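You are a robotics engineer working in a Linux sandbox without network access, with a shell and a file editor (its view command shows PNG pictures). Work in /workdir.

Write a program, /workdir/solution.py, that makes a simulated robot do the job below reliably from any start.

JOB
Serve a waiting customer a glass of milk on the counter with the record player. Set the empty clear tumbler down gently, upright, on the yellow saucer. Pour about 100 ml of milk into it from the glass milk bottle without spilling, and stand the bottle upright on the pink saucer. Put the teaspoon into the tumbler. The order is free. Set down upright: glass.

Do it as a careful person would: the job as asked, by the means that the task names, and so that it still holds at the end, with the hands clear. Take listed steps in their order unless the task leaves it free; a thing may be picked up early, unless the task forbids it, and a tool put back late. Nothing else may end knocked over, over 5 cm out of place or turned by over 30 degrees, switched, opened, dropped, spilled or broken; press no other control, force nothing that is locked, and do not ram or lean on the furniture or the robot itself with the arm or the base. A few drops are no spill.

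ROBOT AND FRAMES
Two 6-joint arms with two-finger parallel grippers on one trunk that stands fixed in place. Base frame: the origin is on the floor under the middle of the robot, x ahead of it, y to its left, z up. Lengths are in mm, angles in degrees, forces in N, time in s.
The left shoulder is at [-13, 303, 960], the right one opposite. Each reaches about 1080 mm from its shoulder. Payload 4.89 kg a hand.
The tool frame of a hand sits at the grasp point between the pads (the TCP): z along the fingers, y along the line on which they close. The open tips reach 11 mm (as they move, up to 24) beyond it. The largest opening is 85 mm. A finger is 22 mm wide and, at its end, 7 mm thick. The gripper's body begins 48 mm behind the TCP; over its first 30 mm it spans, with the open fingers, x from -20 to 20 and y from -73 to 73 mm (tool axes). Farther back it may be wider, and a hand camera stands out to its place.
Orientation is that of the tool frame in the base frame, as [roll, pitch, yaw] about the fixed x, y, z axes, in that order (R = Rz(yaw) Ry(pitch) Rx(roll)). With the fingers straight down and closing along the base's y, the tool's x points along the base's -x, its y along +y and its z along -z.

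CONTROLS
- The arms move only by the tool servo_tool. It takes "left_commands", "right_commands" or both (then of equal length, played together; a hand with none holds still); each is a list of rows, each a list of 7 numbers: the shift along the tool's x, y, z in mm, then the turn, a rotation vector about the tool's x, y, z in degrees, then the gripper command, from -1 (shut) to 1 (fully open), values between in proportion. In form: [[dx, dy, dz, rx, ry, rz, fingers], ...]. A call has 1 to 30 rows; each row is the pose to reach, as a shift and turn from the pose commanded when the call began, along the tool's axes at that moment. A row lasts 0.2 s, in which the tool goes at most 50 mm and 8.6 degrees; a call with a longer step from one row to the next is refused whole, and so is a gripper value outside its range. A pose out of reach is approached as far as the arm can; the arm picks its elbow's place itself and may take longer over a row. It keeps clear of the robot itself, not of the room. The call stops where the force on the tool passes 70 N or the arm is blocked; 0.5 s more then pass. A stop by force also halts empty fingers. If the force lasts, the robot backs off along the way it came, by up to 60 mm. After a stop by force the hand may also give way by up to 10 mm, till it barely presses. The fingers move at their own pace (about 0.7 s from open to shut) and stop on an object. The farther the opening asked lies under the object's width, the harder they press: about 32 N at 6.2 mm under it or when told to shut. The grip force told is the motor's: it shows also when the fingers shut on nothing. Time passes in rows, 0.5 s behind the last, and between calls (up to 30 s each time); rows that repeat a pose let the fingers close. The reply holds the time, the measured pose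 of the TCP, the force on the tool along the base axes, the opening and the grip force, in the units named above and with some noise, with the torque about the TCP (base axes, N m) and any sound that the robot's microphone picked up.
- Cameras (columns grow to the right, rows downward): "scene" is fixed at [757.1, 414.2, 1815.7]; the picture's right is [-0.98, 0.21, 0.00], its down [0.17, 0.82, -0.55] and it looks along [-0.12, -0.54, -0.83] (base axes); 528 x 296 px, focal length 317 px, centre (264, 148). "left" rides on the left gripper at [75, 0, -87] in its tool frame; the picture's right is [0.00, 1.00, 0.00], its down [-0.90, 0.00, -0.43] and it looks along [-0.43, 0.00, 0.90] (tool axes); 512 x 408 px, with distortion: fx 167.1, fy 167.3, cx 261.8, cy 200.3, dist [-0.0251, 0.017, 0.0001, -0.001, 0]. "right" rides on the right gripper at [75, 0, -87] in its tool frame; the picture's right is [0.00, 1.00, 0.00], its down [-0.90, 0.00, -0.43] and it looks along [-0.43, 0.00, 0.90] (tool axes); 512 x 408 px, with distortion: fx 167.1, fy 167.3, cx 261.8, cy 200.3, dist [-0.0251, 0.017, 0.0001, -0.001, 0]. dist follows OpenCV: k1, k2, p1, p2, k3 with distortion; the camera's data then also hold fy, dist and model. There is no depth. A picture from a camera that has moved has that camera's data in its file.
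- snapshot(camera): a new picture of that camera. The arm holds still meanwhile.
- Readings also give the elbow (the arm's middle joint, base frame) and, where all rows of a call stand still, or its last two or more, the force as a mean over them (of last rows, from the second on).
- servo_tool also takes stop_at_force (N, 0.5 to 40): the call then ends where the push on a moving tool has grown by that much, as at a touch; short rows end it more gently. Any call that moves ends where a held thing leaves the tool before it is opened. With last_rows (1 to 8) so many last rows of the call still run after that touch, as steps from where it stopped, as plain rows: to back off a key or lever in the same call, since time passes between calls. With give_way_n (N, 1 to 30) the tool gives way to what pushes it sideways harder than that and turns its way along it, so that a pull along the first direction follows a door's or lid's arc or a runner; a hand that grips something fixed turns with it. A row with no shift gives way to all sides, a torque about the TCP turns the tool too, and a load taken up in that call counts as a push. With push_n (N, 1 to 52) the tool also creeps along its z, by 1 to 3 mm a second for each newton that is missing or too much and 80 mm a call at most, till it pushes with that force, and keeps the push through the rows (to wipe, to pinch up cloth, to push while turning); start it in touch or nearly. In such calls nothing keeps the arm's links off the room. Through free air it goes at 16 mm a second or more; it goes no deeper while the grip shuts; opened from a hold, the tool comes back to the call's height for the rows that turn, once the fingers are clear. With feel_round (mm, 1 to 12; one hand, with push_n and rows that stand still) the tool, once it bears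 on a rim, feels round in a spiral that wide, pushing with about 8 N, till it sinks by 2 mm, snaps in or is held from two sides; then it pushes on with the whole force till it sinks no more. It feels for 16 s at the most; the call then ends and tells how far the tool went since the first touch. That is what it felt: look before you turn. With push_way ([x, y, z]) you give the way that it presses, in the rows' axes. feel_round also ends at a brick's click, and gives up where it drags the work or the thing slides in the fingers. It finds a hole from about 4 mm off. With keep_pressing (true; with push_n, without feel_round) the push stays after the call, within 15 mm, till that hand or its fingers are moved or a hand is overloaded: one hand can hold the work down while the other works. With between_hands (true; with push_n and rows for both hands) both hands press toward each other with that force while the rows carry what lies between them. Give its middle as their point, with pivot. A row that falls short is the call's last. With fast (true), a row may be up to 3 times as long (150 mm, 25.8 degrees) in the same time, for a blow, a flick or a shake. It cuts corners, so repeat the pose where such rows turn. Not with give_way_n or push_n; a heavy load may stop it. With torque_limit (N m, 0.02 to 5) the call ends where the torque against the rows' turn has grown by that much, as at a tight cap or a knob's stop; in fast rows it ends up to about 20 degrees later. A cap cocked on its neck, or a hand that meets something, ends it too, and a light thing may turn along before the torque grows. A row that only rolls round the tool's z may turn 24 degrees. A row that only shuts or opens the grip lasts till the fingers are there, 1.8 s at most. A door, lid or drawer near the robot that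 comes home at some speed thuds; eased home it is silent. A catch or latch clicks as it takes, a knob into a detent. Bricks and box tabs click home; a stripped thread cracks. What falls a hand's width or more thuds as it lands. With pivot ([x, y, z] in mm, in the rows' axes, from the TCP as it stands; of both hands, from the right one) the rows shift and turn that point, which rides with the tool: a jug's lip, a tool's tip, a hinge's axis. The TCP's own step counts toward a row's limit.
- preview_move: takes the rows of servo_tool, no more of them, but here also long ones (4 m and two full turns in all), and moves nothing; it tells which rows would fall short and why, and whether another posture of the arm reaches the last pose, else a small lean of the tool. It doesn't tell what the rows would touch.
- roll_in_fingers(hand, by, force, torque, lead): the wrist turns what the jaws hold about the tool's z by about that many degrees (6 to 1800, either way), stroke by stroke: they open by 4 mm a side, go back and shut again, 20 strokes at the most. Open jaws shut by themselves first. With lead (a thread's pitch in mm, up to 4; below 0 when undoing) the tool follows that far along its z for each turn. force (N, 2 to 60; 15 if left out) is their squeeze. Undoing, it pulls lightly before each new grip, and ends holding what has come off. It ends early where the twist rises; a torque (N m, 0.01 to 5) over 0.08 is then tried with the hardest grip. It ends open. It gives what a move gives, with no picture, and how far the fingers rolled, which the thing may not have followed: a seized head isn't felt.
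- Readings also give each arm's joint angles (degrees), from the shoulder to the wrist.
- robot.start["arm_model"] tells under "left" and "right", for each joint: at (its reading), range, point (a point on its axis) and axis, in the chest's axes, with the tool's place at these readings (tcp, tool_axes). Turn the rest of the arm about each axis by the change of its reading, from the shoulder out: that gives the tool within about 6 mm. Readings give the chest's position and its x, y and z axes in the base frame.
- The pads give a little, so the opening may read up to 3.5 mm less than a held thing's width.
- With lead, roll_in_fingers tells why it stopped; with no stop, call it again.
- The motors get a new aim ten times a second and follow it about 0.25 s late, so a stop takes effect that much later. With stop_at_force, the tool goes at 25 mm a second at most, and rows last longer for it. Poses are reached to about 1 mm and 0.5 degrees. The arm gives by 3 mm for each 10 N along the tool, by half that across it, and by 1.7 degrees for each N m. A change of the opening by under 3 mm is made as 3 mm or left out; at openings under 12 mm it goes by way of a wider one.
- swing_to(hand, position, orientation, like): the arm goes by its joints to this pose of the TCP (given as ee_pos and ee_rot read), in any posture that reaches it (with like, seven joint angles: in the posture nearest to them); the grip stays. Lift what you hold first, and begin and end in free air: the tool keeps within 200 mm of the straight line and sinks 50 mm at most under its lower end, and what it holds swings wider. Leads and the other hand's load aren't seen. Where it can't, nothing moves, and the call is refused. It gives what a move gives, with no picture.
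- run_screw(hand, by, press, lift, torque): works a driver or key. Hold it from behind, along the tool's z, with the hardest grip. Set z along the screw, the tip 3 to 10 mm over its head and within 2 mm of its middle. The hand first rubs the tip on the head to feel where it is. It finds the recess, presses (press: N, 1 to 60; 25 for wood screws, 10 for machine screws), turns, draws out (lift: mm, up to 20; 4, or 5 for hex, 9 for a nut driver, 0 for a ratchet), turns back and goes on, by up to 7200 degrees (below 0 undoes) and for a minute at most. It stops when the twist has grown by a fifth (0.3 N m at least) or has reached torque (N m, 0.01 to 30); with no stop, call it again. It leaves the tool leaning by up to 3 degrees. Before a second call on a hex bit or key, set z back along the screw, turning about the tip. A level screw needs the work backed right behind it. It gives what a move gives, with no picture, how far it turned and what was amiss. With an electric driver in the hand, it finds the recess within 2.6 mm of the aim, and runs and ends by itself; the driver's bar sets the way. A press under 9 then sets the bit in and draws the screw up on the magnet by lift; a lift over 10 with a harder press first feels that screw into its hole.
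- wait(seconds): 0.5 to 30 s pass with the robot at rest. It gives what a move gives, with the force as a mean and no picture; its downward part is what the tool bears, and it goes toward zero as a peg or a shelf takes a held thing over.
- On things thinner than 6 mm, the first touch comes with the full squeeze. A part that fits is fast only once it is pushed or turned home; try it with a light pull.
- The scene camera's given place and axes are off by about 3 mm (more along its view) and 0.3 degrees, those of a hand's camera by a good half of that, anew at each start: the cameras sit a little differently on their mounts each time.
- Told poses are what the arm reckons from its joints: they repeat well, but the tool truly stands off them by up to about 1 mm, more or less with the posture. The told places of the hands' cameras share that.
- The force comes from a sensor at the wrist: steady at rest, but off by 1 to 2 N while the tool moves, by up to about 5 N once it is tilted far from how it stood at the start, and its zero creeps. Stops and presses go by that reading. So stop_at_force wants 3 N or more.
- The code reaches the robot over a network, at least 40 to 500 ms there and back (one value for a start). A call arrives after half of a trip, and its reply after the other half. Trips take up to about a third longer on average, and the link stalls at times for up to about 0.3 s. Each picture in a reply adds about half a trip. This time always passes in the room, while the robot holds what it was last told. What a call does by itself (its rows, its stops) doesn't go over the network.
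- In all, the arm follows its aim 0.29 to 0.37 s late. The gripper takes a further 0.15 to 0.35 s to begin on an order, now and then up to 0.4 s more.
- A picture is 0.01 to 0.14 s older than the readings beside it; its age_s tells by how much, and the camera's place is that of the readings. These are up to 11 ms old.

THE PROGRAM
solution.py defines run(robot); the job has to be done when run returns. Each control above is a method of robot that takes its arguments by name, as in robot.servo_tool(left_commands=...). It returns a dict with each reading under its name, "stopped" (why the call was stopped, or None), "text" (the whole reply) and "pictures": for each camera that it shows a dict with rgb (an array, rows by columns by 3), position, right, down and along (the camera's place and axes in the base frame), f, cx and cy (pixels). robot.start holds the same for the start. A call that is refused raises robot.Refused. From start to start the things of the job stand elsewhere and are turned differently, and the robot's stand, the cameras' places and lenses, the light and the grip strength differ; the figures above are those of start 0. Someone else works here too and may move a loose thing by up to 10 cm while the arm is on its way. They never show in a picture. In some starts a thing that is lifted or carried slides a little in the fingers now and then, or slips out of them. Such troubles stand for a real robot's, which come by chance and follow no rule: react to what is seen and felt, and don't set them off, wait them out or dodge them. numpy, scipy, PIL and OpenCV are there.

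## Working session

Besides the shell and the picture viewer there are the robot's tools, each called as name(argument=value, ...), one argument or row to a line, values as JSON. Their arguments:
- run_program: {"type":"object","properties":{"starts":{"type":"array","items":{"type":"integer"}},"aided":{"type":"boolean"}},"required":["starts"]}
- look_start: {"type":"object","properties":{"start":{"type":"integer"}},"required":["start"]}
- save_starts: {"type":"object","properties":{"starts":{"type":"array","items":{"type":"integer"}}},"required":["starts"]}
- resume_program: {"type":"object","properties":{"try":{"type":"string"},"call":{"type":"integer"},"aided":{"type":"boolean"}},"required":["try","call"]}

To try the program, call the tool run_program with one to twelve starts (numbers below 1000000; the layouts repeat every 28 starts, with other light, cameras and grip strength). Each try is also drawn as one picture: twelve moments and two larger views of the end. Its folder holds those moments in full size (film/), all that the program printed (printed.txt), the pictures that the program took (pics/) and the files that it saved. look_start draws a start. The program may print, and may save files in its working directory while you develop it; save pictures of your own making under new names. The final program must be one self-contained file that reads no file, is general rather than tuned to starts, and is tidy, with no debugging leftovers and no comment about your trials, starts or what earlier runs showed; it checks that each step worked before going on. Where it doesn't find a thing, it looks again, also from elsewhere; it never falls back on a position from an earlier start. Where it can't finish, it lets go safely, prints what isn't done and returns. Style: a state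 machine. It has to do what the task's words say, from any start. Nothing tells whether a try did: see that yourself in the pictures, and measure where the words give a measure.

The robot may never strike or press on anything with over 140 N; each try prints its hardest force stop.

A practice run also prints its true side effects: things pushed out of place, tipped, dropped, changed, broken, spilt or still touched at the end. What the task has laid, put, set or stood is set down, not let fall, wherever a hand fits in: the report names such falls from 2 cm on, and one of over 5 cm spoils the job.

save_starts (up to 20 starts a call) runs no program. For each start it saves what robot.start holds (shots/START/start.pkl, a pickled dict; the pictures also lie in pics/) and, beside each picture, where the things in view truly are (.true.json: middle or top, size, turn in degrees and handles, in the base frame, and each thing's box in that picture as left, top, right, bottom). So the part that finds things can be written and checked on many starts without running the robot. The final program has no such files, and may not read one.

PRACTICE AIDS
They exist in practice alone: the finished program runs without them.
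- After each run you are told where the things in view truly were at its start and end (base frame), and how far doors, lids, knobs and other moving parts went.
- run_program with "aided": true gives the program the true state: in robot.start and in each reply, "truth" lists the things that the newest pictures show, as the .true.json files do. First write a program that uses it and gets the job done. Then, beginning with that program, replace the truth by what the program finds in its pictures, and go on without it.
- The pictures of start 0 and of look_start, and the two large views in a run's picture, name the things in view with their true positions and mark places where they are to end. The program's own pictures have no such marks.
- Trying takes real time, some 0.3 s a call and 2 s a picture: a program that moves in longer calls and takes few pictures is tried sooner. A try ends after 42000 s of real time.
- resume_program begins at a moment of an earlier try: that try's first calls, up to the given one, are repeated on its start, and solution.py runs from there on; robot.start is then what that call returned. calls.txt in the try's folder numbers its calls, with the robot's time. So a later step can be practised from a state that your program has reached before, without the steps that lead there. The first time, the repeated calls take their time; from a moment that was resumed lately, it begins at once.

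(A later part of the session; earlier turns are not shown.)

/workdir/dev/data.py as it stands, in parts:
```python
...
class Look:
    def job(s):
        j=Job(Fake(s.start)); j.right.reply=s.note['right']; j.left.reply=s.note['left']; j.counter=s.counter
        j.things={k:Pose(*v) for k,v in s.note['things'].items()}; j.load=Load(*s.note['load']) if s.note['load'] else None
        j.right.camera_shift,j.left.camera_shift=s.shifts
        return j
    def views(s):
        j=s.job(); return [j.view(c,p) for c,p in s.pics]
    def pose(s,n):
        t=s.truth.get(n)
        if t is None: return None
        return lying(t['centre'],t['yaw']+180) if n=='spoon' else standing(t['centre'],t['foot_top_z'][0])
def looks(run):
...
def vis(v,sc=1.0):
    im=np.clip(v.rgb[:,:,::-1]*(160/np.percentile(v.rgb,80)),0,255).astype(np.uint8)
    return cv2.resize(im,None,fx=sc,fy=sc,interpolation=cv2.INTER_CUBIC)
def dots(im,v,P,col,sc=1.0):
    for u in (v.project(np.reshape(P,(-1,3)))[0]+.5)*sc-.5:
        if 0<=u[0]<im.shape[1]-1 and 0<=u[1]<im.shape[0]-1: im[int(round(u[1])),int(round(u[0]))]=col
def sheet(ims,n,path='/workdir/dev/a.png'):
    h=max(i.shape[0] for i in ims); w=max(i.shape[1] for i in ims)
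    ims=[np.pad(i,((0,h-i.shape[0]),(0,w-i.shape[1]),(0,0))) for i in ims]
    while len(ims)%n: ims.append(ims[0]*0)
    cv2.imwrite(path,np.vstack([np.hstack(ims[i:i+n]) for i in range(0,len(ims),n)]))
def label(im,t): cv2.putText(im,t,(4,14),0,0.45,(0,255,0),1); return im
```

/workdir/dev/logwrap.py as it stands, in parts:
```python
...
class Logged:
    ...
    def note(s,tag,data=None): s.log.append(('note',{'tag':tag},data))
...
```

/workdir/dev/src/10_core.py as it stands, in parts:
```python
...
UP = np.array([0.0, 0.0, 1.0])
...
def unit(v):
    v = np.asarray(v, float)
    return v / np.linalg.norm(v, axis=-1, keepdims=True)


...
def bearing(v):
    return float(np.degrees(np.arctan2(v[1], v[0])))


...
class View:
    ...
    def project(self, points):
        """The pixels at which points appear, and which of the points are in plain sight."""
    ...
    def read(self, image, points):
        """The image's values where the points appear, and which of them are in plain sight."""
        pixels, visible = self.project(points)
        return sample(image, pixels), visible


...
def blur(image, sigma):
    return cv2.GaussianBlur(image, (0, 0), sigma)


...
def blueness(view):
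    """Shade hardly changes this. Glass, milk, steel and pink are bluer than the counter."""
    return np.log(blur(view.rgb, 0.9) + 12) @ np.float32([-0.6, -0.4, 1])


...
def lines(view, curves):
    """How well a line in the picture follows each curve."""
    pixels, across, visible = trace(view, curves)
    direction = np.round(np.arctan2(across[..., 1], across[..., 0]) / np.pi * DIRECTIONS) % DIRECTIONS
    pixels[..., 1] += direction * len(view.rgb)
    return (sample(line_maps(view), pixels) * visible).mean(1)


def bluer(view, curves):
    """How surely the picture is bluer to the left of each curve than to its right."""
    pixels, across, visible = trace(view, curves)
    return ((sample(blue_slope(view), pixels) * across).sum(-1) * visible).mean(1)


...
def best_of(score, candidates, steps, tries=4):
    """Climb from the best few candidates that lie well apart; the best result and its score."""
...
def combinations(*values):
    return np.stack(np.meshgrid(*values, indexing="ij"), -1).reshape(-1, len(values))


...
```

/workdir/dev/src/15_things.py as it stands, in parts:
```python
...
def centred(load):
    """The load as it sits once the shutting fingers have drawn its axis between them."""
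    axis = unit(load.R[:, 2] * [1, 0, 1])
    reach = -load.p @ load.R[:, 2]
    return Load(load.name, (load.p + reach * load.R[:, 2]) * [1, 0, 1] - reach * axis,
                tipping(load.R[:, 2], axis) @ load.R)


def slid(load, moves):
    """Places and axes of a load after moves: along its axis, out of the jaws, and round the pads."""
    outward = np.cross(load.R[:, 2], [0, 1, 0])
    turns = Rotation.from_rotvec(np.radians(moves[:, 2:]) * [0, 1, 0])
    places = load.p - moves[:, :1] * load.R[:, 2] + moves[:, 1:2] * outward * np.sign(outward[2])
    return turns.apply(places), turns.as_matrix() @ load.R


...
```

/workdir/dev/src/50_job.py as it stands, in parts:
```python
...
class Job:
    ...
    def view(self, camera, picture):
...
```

View /workdir/dev/a.png

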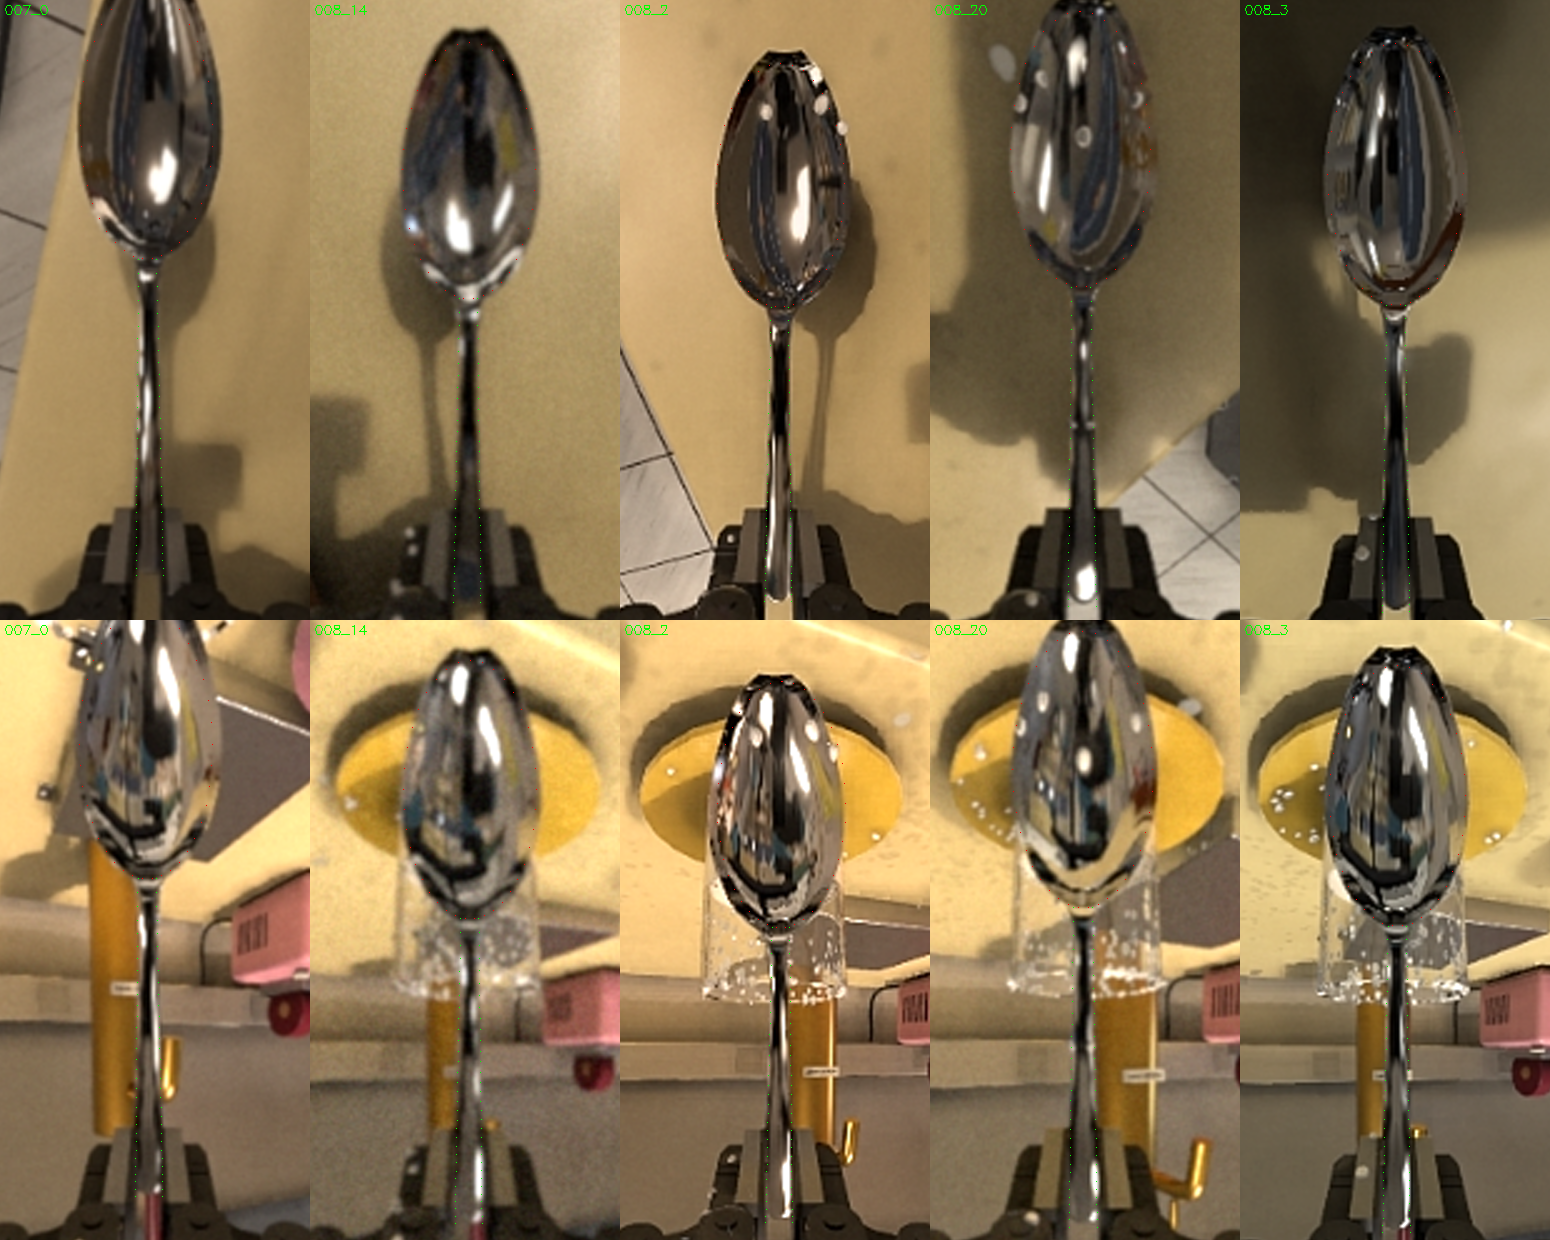

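```bash
cd /workdir/dev; export OMP_NUM_THREADS=1 OPENBLAS_NUM_THREADS=1
cat > t19.py <<'E'
from data import *
np.set_printoptions(precision=1,suppress=True,linewidth=200)
S=np.array([0.5,3,7,12,18,24,30,35,39,42.5]); W=np.array([4,6.5,9.2,11.5,13.2,13.7,13,11,8,4.5])
cases=[]
for run in ['007_0','008_14','008_2','008_20','008_3']:
    ls=[l for l in looks(run) if l.note['load'] and l.note['load'][0]=='spoon']
    for l in ls[:2]: j=l.job(); cases.append((l.views()[0],centred(j.load),j.right.pose))
def rim(W): return np.vstack([np.c_[0*S,-W,S][::-1],np.c_[0*S,W,S]])
def sc(case,m,W,wl=2,wb=.5):
    v,ld,P=case; p,R=slid(ld,m[:,:3]*[1,0,1]); p=p+m[:,1:2]*[0,1,0]
    c=(P.p+p@P.R.T)[:,None]+rim(W)@(P.R@R).transpose(0,2,1)
    return wl*lines(v,c)+wb*np.abs(bluer(v,c))
for it in range(4):
    ms=[best_of(lambda m:sc(c,m,W)-0.01*(m[:,2]/2)**2,combinations(np.arange(-6,6.,1),np.arange(-2,2.1,.5),np.arange(-4,4.1,1)),[.5,.25,.5]) for c in cases]
    print(W,np.array([s for m,s in ms])*100)
    for k in range(len(W)):
        d=np.arange(-1.5,1.51,.1); t=[sum(sc(c,m[None],W+x*np.eye(len(W))[k])[0] for c,(m,s) in zip(cases,ms)) for x in d]; W[k]+=d[np.argmax(t)]
print(np.array([m for m,s in ms]).T)
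for c in cases:
    M=combinations(np.arange(-15,25,1.),[-1.5,0,1.5],np.arange(-70,12,1.)); s=sc(c,M,W); far=(np.abs(M[:,0])>8)|(np.abs(M[:,2])>8)
    print(M[s.argmax()],'%.2f'%s.max(),M[far][s[far].argmax()],'%.2f'%s[far].max())
E
python t19.py
```

```text
[ 4.   6.5  9.2 11.5 13.2 13.7 13.  11.   8.   4.5] [38.4 28.1 40.  38.1 37.7 35.7 42.1 37.8 41.8 39.1]
[ 4.   6.8  9.3 11.8 13.6 13.7 13.3 11.   8.4  4.3] [38.6 31.5 42.1 38.7 40.9 37.8 45.8 38.5 43.  40.3]
[ 4.   6.8  9.3 12.  13.6 13.9 13.3 11.5  8.6  4.3] [39.8 32.3 42.7 39.1 41.1 40.8 46.  38.4 44.  40.6]
[ 4.   6.8  9.5 12.  13.7 14.  13.3 11.5  8.7  4.3] [39.9 33.  42.7 39.8 41.7 40.9 47.2 38.1 45.4 40.5]
[[-1.8 -2.1 -1.3 -3.2 -2.6 -4.6 -2.7  2.1 -1.4 -2.7]
 [ 0.8  0.4  0.1 -0.   1.3 -1.4  0.5  0.7 -0.2 -0.2]
 [ 3.2  3.8  1.3  3.6  2.6  4.1  3.4  0.5  3.8  3.8]]
[-3.   1.5  5. ] 0.40 [ 17.    1.5 -25. ] 0.25
[-3.  0.  5.] 0.30 [  2.    1.5 -10. ] 0.22
[-1.  0.  1.] 0.42 [12.  -1.5 -8. ] 0.30
[-3.  0.  5.] 0.43 [ 1.  -1.5 -9. ] 0.31
[-4.  0.  6.] 0.42 [-13.    1.5 -42. ] 0.27
[-5.  -1.5  5. ] 0.42 [-11.   -1.5  11. ] 0.27
[-2.  0.  3.] 0.40 [13.  0. -7.] 0.28
[-4.  0.  5.] 0.38 [ 17.   -1.5 -10. ] 0.31
[-3.  0.  5.] 0.47 [10.  -1.5 -6. ] 0.33
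[-2.  0.  5.] 0.42 [ 23.    1.5 -13. ] 0.30
```

```bash
cd /workdir/dev; export OMP_NUM_THREADS=1 OPENBLAS_NUM_THREADS=1
cat > t19.py <<'E'
from data import *
np.set_printoptions(precision=2,suppress=True,linewidth=200)
S=np.array([0.5,3,7,12,18,24,30,35,39,42.5]); W=np.array([4,6.8,9.5,12,13.7,14,13.3,11.5,8.7,4.3])
cases=[]
for run in ['007_0','008_14','008_2','008_20','008_3']:
    ls=[l for l in looks(run) if l.note['load'] and l.note['load'][0]=='spoon']
    for l in ls[:2]: j=l.job(); cases.append((l.views()[0],centred(j.load),j.right.pose))
def rim(W): return np.vstack([np.c_[0*S-5,-W,S][::-1],np.c_[0*S-5,W,S]])
def sc(case,m,W):
    v,ld,P=case; p,R=slid(ld,m[:,:3]*[1,0,1]); p=p+m[:,1:2]*[0,1,0]
    c=(P.p+p@P.R.T)[:,None]+rim(W)@(P.R@R).transpose(0,2,1)
    return lines(v,c),bluer(v,c)
M=combinations(np.arange(-15,25,1.),[-1.5,0,1.5],np.arange(-70,12,1.)); far=(np.abs(M[:,0])>9)|(np.abs(M[:,2])>12)
r=[sc(c,M,W) for c in cases]
for wl,wb in [(2,0),(0,1),(0,-1),(2,1),(2,-1),(2,-2)]:
    print(wl,wb); s=[wl*a+wb*b for a,b in r]
    print(np.array([x[~far].max() for x in s])); print(np.array([x[far].max() for x in s])); print(np.array([M[x.argmax()] for x in s]).T)
E
python t19.py
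```

```text
2 0
[0.25 0.18 0.24 0.25 0.25 0.24 0.2  0.21 0.27 0.23]
[0.14 0.15 0.18 0.15 0.19 0.16 0.17 0.17 0.2  0.18]
[[-1.  -1.  -1.  -2.  -2.  -3.  -2.  -2.  -2.  -2. ]
 [ 1.5  0.   0.   0.   0.  -1.5  0.   0.   0.   0. ]
 [ 2.   2.   1.   2.   2.   1.   0.   2.   2.   2. ]]
0 1
[0.16 0.12 0.08 0.07 0.17 0.2  0.13 0.21 0.16 0.07]
[0.15 0.14 0.24 0.23 0.13 0.22 0.25 0.25 0.18 0.21]
[[  9.  -12.   20.   -9.    8.   10.   11.   12.   13.  -11. ]
 [ -1.5   0.   -1.5  -1.5  -1.5  -1.5   0.    1.5   1.5  -1.5]
 [ -6.    1.  -30.  -66.   -9.  -13.  -18.  -17.  -45.  -63. ]]
0 -1
[0.37 0.33 0.48 0.45 0.45 0.45 0.48 0.41 0.47 0.43]
[0.33 0.28 0.35 0.33 0.34 0.3  0.35 0.38 0.33 0.31]
[[-3.  -2.   0.  -3.  -1.  -4.   0.  -6.   0.   0. ]
 [ 1.5  0.   0.   0.   1.5 -1.5  0.   0.   0.   0. ]
 [ 2.   2.  -2.   1.  -1.   5.  -1.   5.   1.  -1. ]]
2 1
[0.23 0.16 0.24 0.09 0.32 0.27 0.2  0.29 0.17 0.12]
[0.22 0.22 0.34 0.26 0.24 0.31 0.34 0.33 0.27 0.27]
[[  7.   23.   22.  -10.    4.   11.   11.    3.    7.  -15. ]
 [ -1.5   0.   -1.5  -1.5   0.   -1.5   0.    0.    0.   -1.5]
 [ -5.  -18.  -32.  -65.   -5.  -14.  -18.  -14.  -43.  -60. ]]
2 -1
[0.54 0.51 0.66 0.62 0.63 0.64 0.64 0.56 0.66 0.61]
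[0.38 0.34 0.43 0.41 0.37 0.4  0.47 0.47 0.47 0.44]
[[-2.  -2.  -1.  -2.  -2.  -4.  -1.  -3.  -3.  -2. ]
 [ 1.5  0.   0.   0.   1.5 -1.5  0.   0.   0.   0. ]
 [ 2.   2.  -1.   0.   0.   2.   0.   2.   3.   1. ]]
2 -2
[0.9  0.84 1.14 1.06 1.07 1.08 1.1  0.95 1.11 1.03]
[0.67 0.59 0.73 0.73 0.7  0.71 0.82 0.84 0.76 0.72]
[[-2.  -2.  -1.  -3.  -2.  -4.  -1.  -3.  -3.   0. ]
 [ 1.5  0.   0.   0.   1.5 -1.5  0.   0.   0.   0. ]
 [ 1.   2.  -1.   1.   0.   3.   0.   2.   3.  -1. ]]
```

```bash
cd /workdir/dev; export OMP_NUM_THREADS=1 OPENBLAS_NUM_THREADS=1
cat > t20.py <<'E'
from data import *
np.set_printoptions(precision=2,suppress=True,linewidth=200)
@per_view
def shade(view): return np.log(blur(view.rgb.mean(2),0.7)+25)
def handle(view,glass,m):
    a,r,b=np.radians(m[:,0]),m[:,1],m[:,2]
    way=np.c_[np.cos(a),np.sin(a),0*a]; side=np.cross(UP,way)
    tip=glass.p+8*UP-r[:,None]*way+b[:,None]*side; ax=unit(glass.p+90.5*UP+32*way-tip)
    s=np.linspace(60,136,16); mid=tip[:,None]+s[:,None]*ax[:,None]
    ac=unit(np.cross(ax[:,None],mid-view.eye))*(1+s/40)[:,None]
    return mid,ac
def sc(view,glass,m):
    mid,ac=handle(view,glass,m)
    return np.array([lines(view,mid+k*ac)+lines(view,mid-k*ac) for k in (0.3,0.65,1)]).max(0)
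M=combinations(np.arange(0,360,2.),np.arange(4,30,3.),np.arange(-12,13,3.)); ims=[]
for run in ['007_0','008_14','008_2','008_20','008_3']:
    for l in looks(run):
        if (l.state[0]=='place_spoon' and not l.note['load']) or l.state[0]=='pour' or l.state[:3]==['put_down','put_on','place_glass']:
            g=l.pose('glass')
            for v in l.views()[:1]:
                m,s=best_of(lambda m:sc(v,g,m),M,[1,1.5,1.5]); print(run,l.i,l.state[0],m,'%.2f'%s, round(bearing(l.job().right.pose.R[:,2])))
                if l.state[0]!='pour':
                    im=vis(v,2.5); mid,ac=handle(v,g,m[None]); dots(im,v,mid,(0,0,255),2.5); u=(v.project(g.p+70*UP)[0]+.5)*2.5
                    ims.append(label(cv2.getRectSubPix(im,(300,420),tuple(map(float,u))),'%s %.2f'%(run,s)))
sheet(ims[1::2]+ims[::2],5)
E
python t20.py
```

```text
Traceback (most recent call last):
  File "/workdir/dev/t20.py", line 19, in <module>
    g=l.pose('glass')
  File "/workdir/dev/data.py", line 25, in pose
    return lying(t['centre'],t['yaw']+180) if n=='spoon' else standing(t['centre'],t['foot_top_z'][0])
                                                              ~~~~~~~~^^^^^^^^^^^^^^^^^^^^^^^^^^^^^^^^
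  File "<string>", line 26, in standing
  File "<string>", line 34, in tipping
ValueError: At least one array has zero dimension
```

View /workdir/dev/a.png

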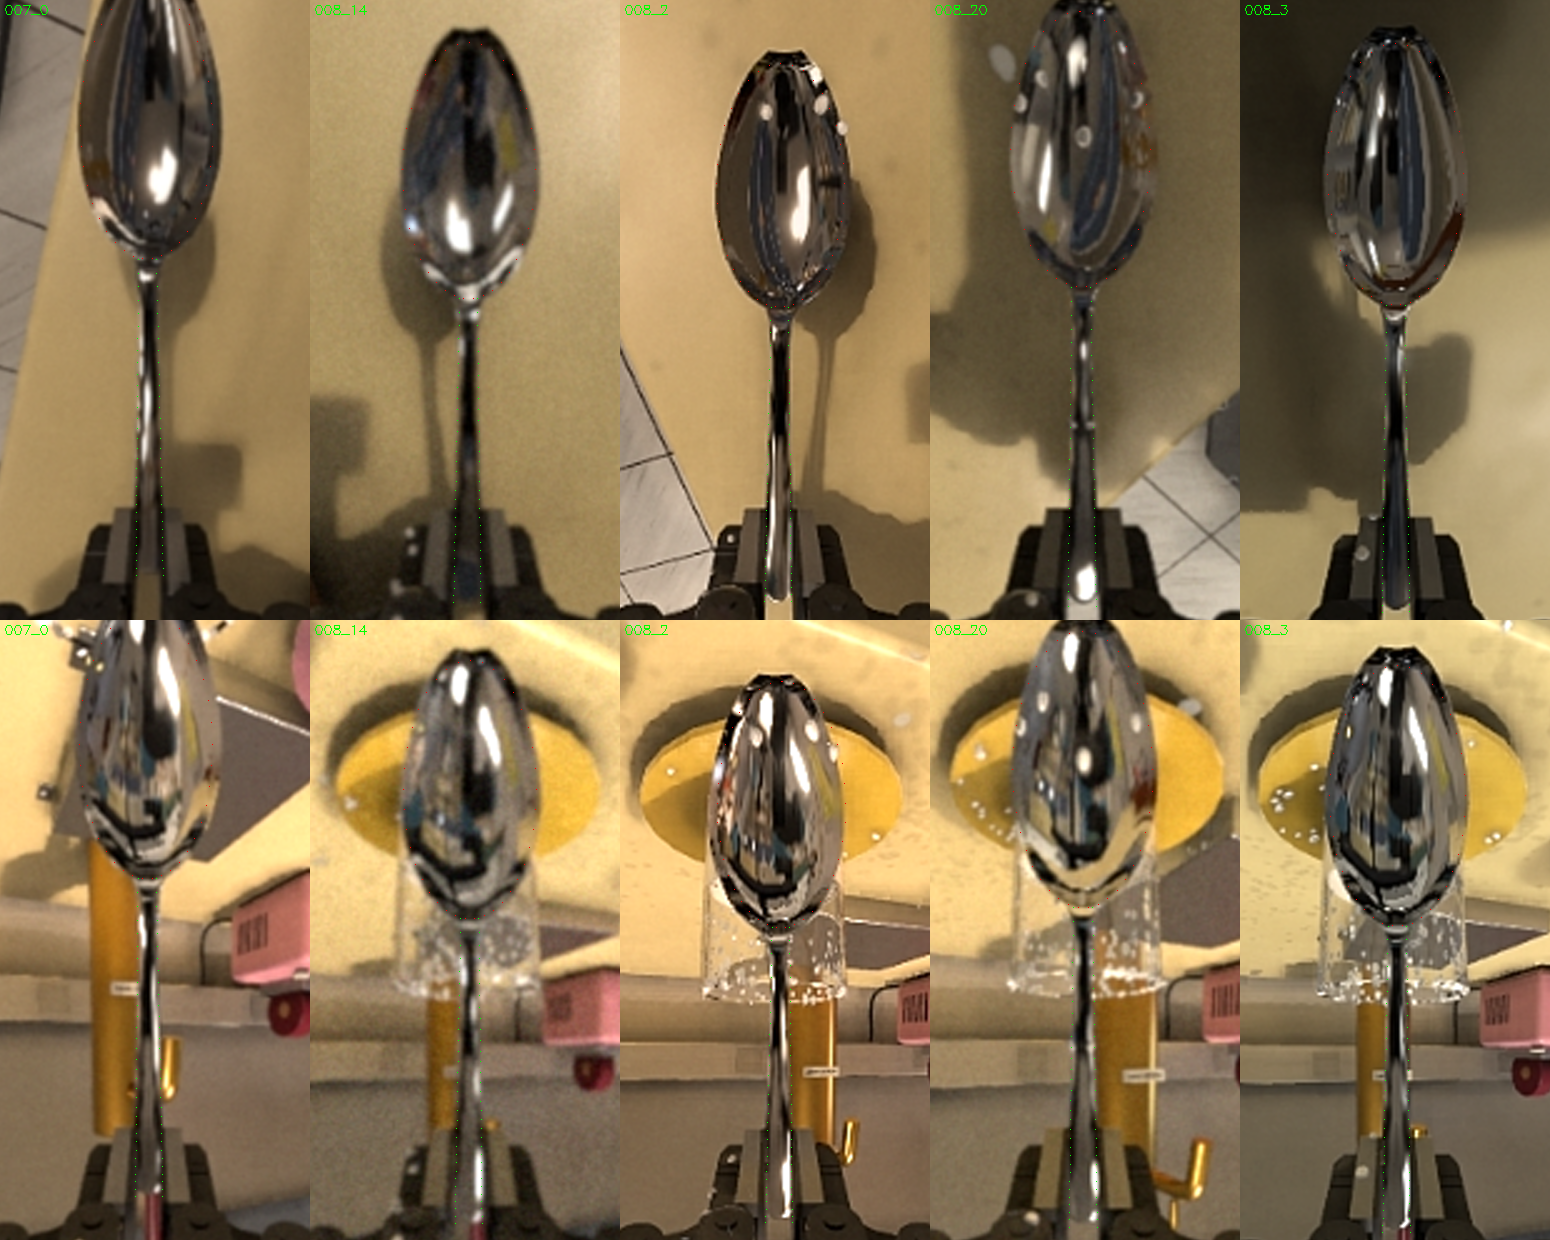

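```bash
cd /workdir/dev; export OMP_NUM_THREADS=1 OPENBLAS_NUM_THREADS=1
sed -i "s/standing(t\['centre'\],t\['foot_top_z'\]\[0\])/standing(at(t['centre'],t['foot_top_z'][0]))/" data.py; python t20.py
```

```text
007_0 37 put_down [30.   -7.25 12.  ] 0.22 24
007_0 49 pour [282.5   13.56  10.5 ] 0.15 23
007_0 116 pour [268.38  32.69  14.06] 0.17 23
007_0 133 pour [276.88  27.06   0.38] 0.12 23
007_0 176 place_spoon [27.   22.94  8.06] 0.21 23
008_14 37 put_down [198.62  23.5  -18.38] 0.32 23
008_14 51 pour [261.62  17.12  15.19] 0.14 23
008_14 106 pour [102.88  25.94 -12.56] 0.15 23
008_14 125 pour [102.    19.75 -12.94] 0.14 23
008_14 162 place_spoon [20.62 26.69 -4.12] 0.23 23
008_2 37 put_down [25.38 -4.06  2.81] 0.25 17
008_2 51 pour [254.75  21.81  19.88] 0.13 17
008_2 114 pour [238.12  20.12   1.88] 0.14 18
008_2 133 pour [274.    31.75  -2.25] 0.13 18
008_2 176 place_spoon [27.38 26.12 11.81] 0.25 18
008_20 37 put_down [324.38  -3.12 -12.75] 0.23 -7
008_20 51 pour [184.    34.94 -17.25] 0.20 -8
008_20 106 pour [216.25  38.5    9.19] 0.24 -7
008_20 125 pour [202.    25.75 -10.12] 0.18 -8
008_20 162 place_spoon [349.75  -1.62   2.44] 0.26 -17
008_3 37 put_down [34.    2.12 11.62] 0.25 20
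008_3 51 pour [256.75  25.    18.75] 0.23 20
008_3 114 pour [122.5   15.25  -4.5 ] 0.14 20
008_3 133 pour [258.38  22.56  15.94] 0.14 20
008_3 170 place_spoon [347.75   3.44 -12.94] 0.25 20
```

View /workdir/dev/a.png

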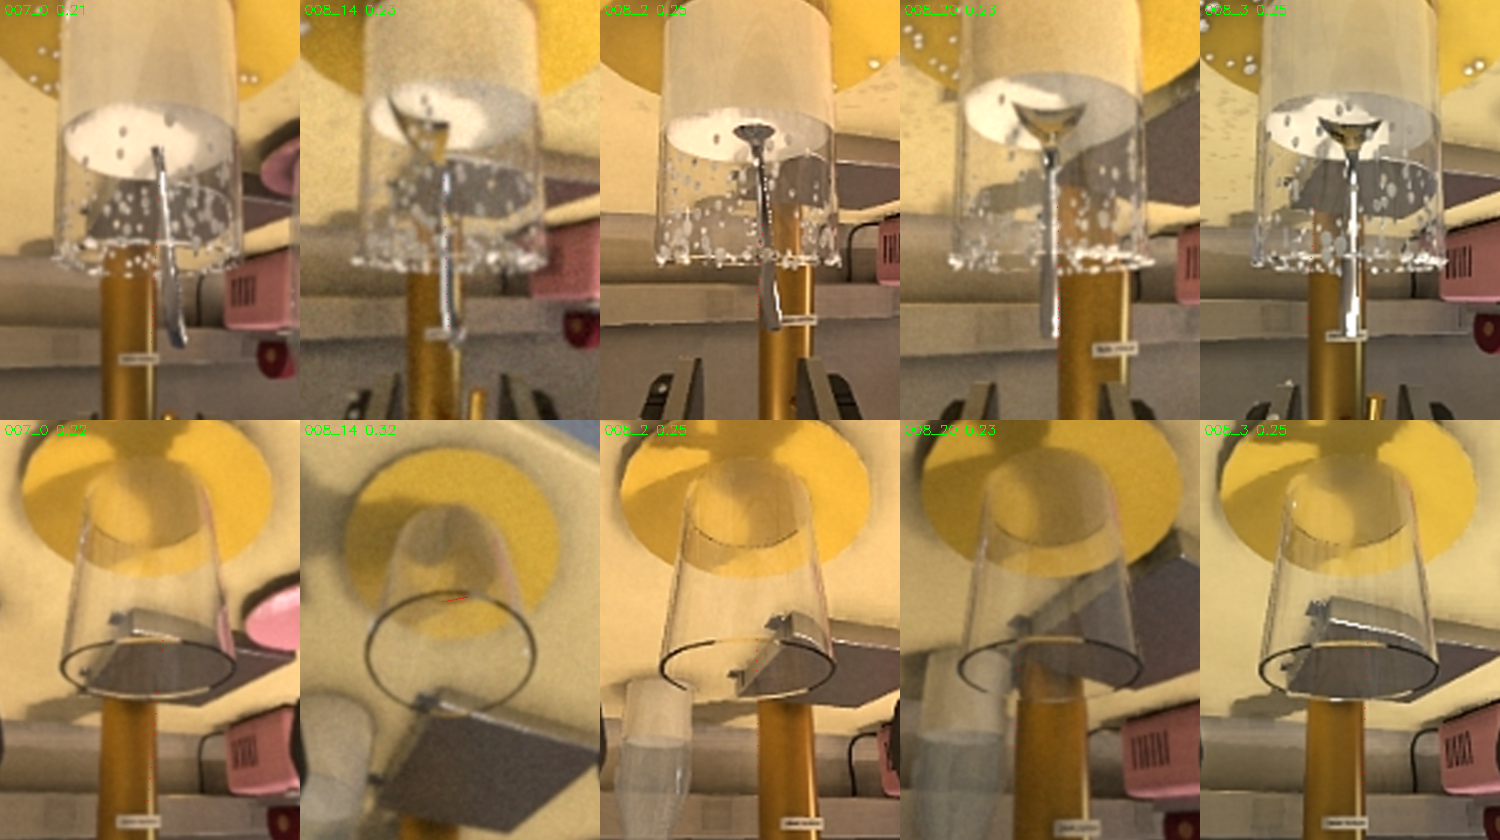

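```bash
cd /workdir/dev; export OMP_NUM_THREADS=1 OPENBLAS_NUM_THREADS=1
cat > t20.py <<'E'
from data import *
np.set_printoptions(precision=2,suppress=True,linewidth=200)
@per_view
def tone(view): return np.dstack([np.log(blur(view.rgb.mean(2),0.7)+25),2*blueness(view)])
def handle(view,glass,m):
    a,r,b=np.radians(m[:,0]),m[:,1],m[:,2]
    way=np.c_[np.cos(a),np.sin(a),0*a]; side=np.cross(UP,way)
    tip=glass.p+8*UP-r[:,None]*way+b[:,None]*side; ax=unit(glass.p+90.5*UP+32*way-tip)
    s=np.linspace(50,134,22); mid=tip[:,None]+s[:,None]*ax[:,None]
    return mid,unit(np.cross(ax[:,None],mid-view.eye))*(3.5+s/40)[:,None]
def sc(view,glass,m):
    mid,ac=handle(view,glass,m)
    (c,vi),(l,_),(r,_)=(view.read(tone(view),mid+k*ac) for k in (0,1,-1))
    n=lambda x:np.linalg.norm(x,axis=-1)
    ridge=np.clip(n(c-l)+n(c-r)-1.5*n(l-r),-0.1,0.6)*vi
    px=view.project(mid[:,[0,-1]])[0]
    return np.minimum(ridge[:,:11].mean(1),ridge[:,11:].mean(1))*np.minimum(1,n(px[:,0]-px[:,1])/40)
M=combinations(np.arange(0,360,2.),np.arange(4,30,3.),np.arange(-12,13,3.)); ims=[]
for run in ['007_0','008_14','008_2','008_20','008_3']:
    for l in looks(run):
        if (l.state[0]=='place_spoon' and not l.note['load']) or l.state[0]=='pour' or l.state[:3]==['put_down','put_on','place_glass']:
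            g=l.pose('glass')
            for v in l.views()[:1]:
                m,s=best_of(lambda m:sc(v,g,m),M,[1,1.5,1.5]); print(run,l.i,l.state[0],m,'%.2f'%s, round(bearing(l.job().right.pose.R[:,2])))
                if l.state[0]!='pour':
                    im=vis(v,2.5); mid,ac=handle(v,g,m[None]); dots(im,v,mid,(0,0,255),2.5); u=(v.project(g.p+70*UP)[0]+.5)*2.5
                    ims.append(label(cv2.getRectSubPix(im,(300,420),tuple(map(float,u))),'%s %.2f'%(run,s)))
sheet(ims[1::2]+ims[::2],5)
E
python t20.py
```

```text
007_0 37 put_down [218.12   6.06  14.81] 0.11 24
007_0 49 pour [191.62  15.81 -12.94] 0.09 23
007_0 116 pour [347.75  33.25  -8.44] 0.14 23
007_0 133 pour [192.    28.19 -14.44] 0.12 23
007_0 176 place_spoon [191.25  23.69  -3.19] 0.49 23
008_14 37 put_down [217.62  25.19 -23.25] 0.27 23
008_14 51 pour [306.12  23.88  20.62] 0.04 23
008_14 106 pour [227.75   3.62 -11.62] 0.07 23
008_14 125 pour [309.62   4.    22.69] 0.05 23
008_14 162 place_spoon [19.88  8.88 -2.81] 0.44 23
008_2 37 put_down [166.12  30.44   4.69] 0.11 17
008_2 51 pour [197.12   2.88 -13.69] 0.10 17
008_2 114 pour [299.75  19.94  11.81] 0.12 18
008_2 133 pour [295.5    4.75  15.56] 0.11 18
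008_2 176 place_spoon [53.62 13.75 13.69] 0.35 18
008_20 37 put_down [344.5    5.31 -19.12] 0.14 -7
008_20 51 pour [135.75  -2.   -15.75] 0.05 -8
008_20 106 pour [213.62   7.94  -2.44] 0.11 -7
008_20 125 pour [296.25  17.12  14.25] 0.13 -8
008_20 162 place_spoon [160.38  29.12  -0.56] 0.28 -17
008_3 37 put_down [217.88   4.56  16.12] 0.09 20
008_3 51 pour [102.38   6.44  13.31] 0.04 20
008_3 114 pour [232.    25.75   8.25] 0.09 20
008_3 133 pour [238.25  12.62   0.19] 0.06 20
008_3 170 place_spoon [21.25 18.06  4.12] 0.54 20
```

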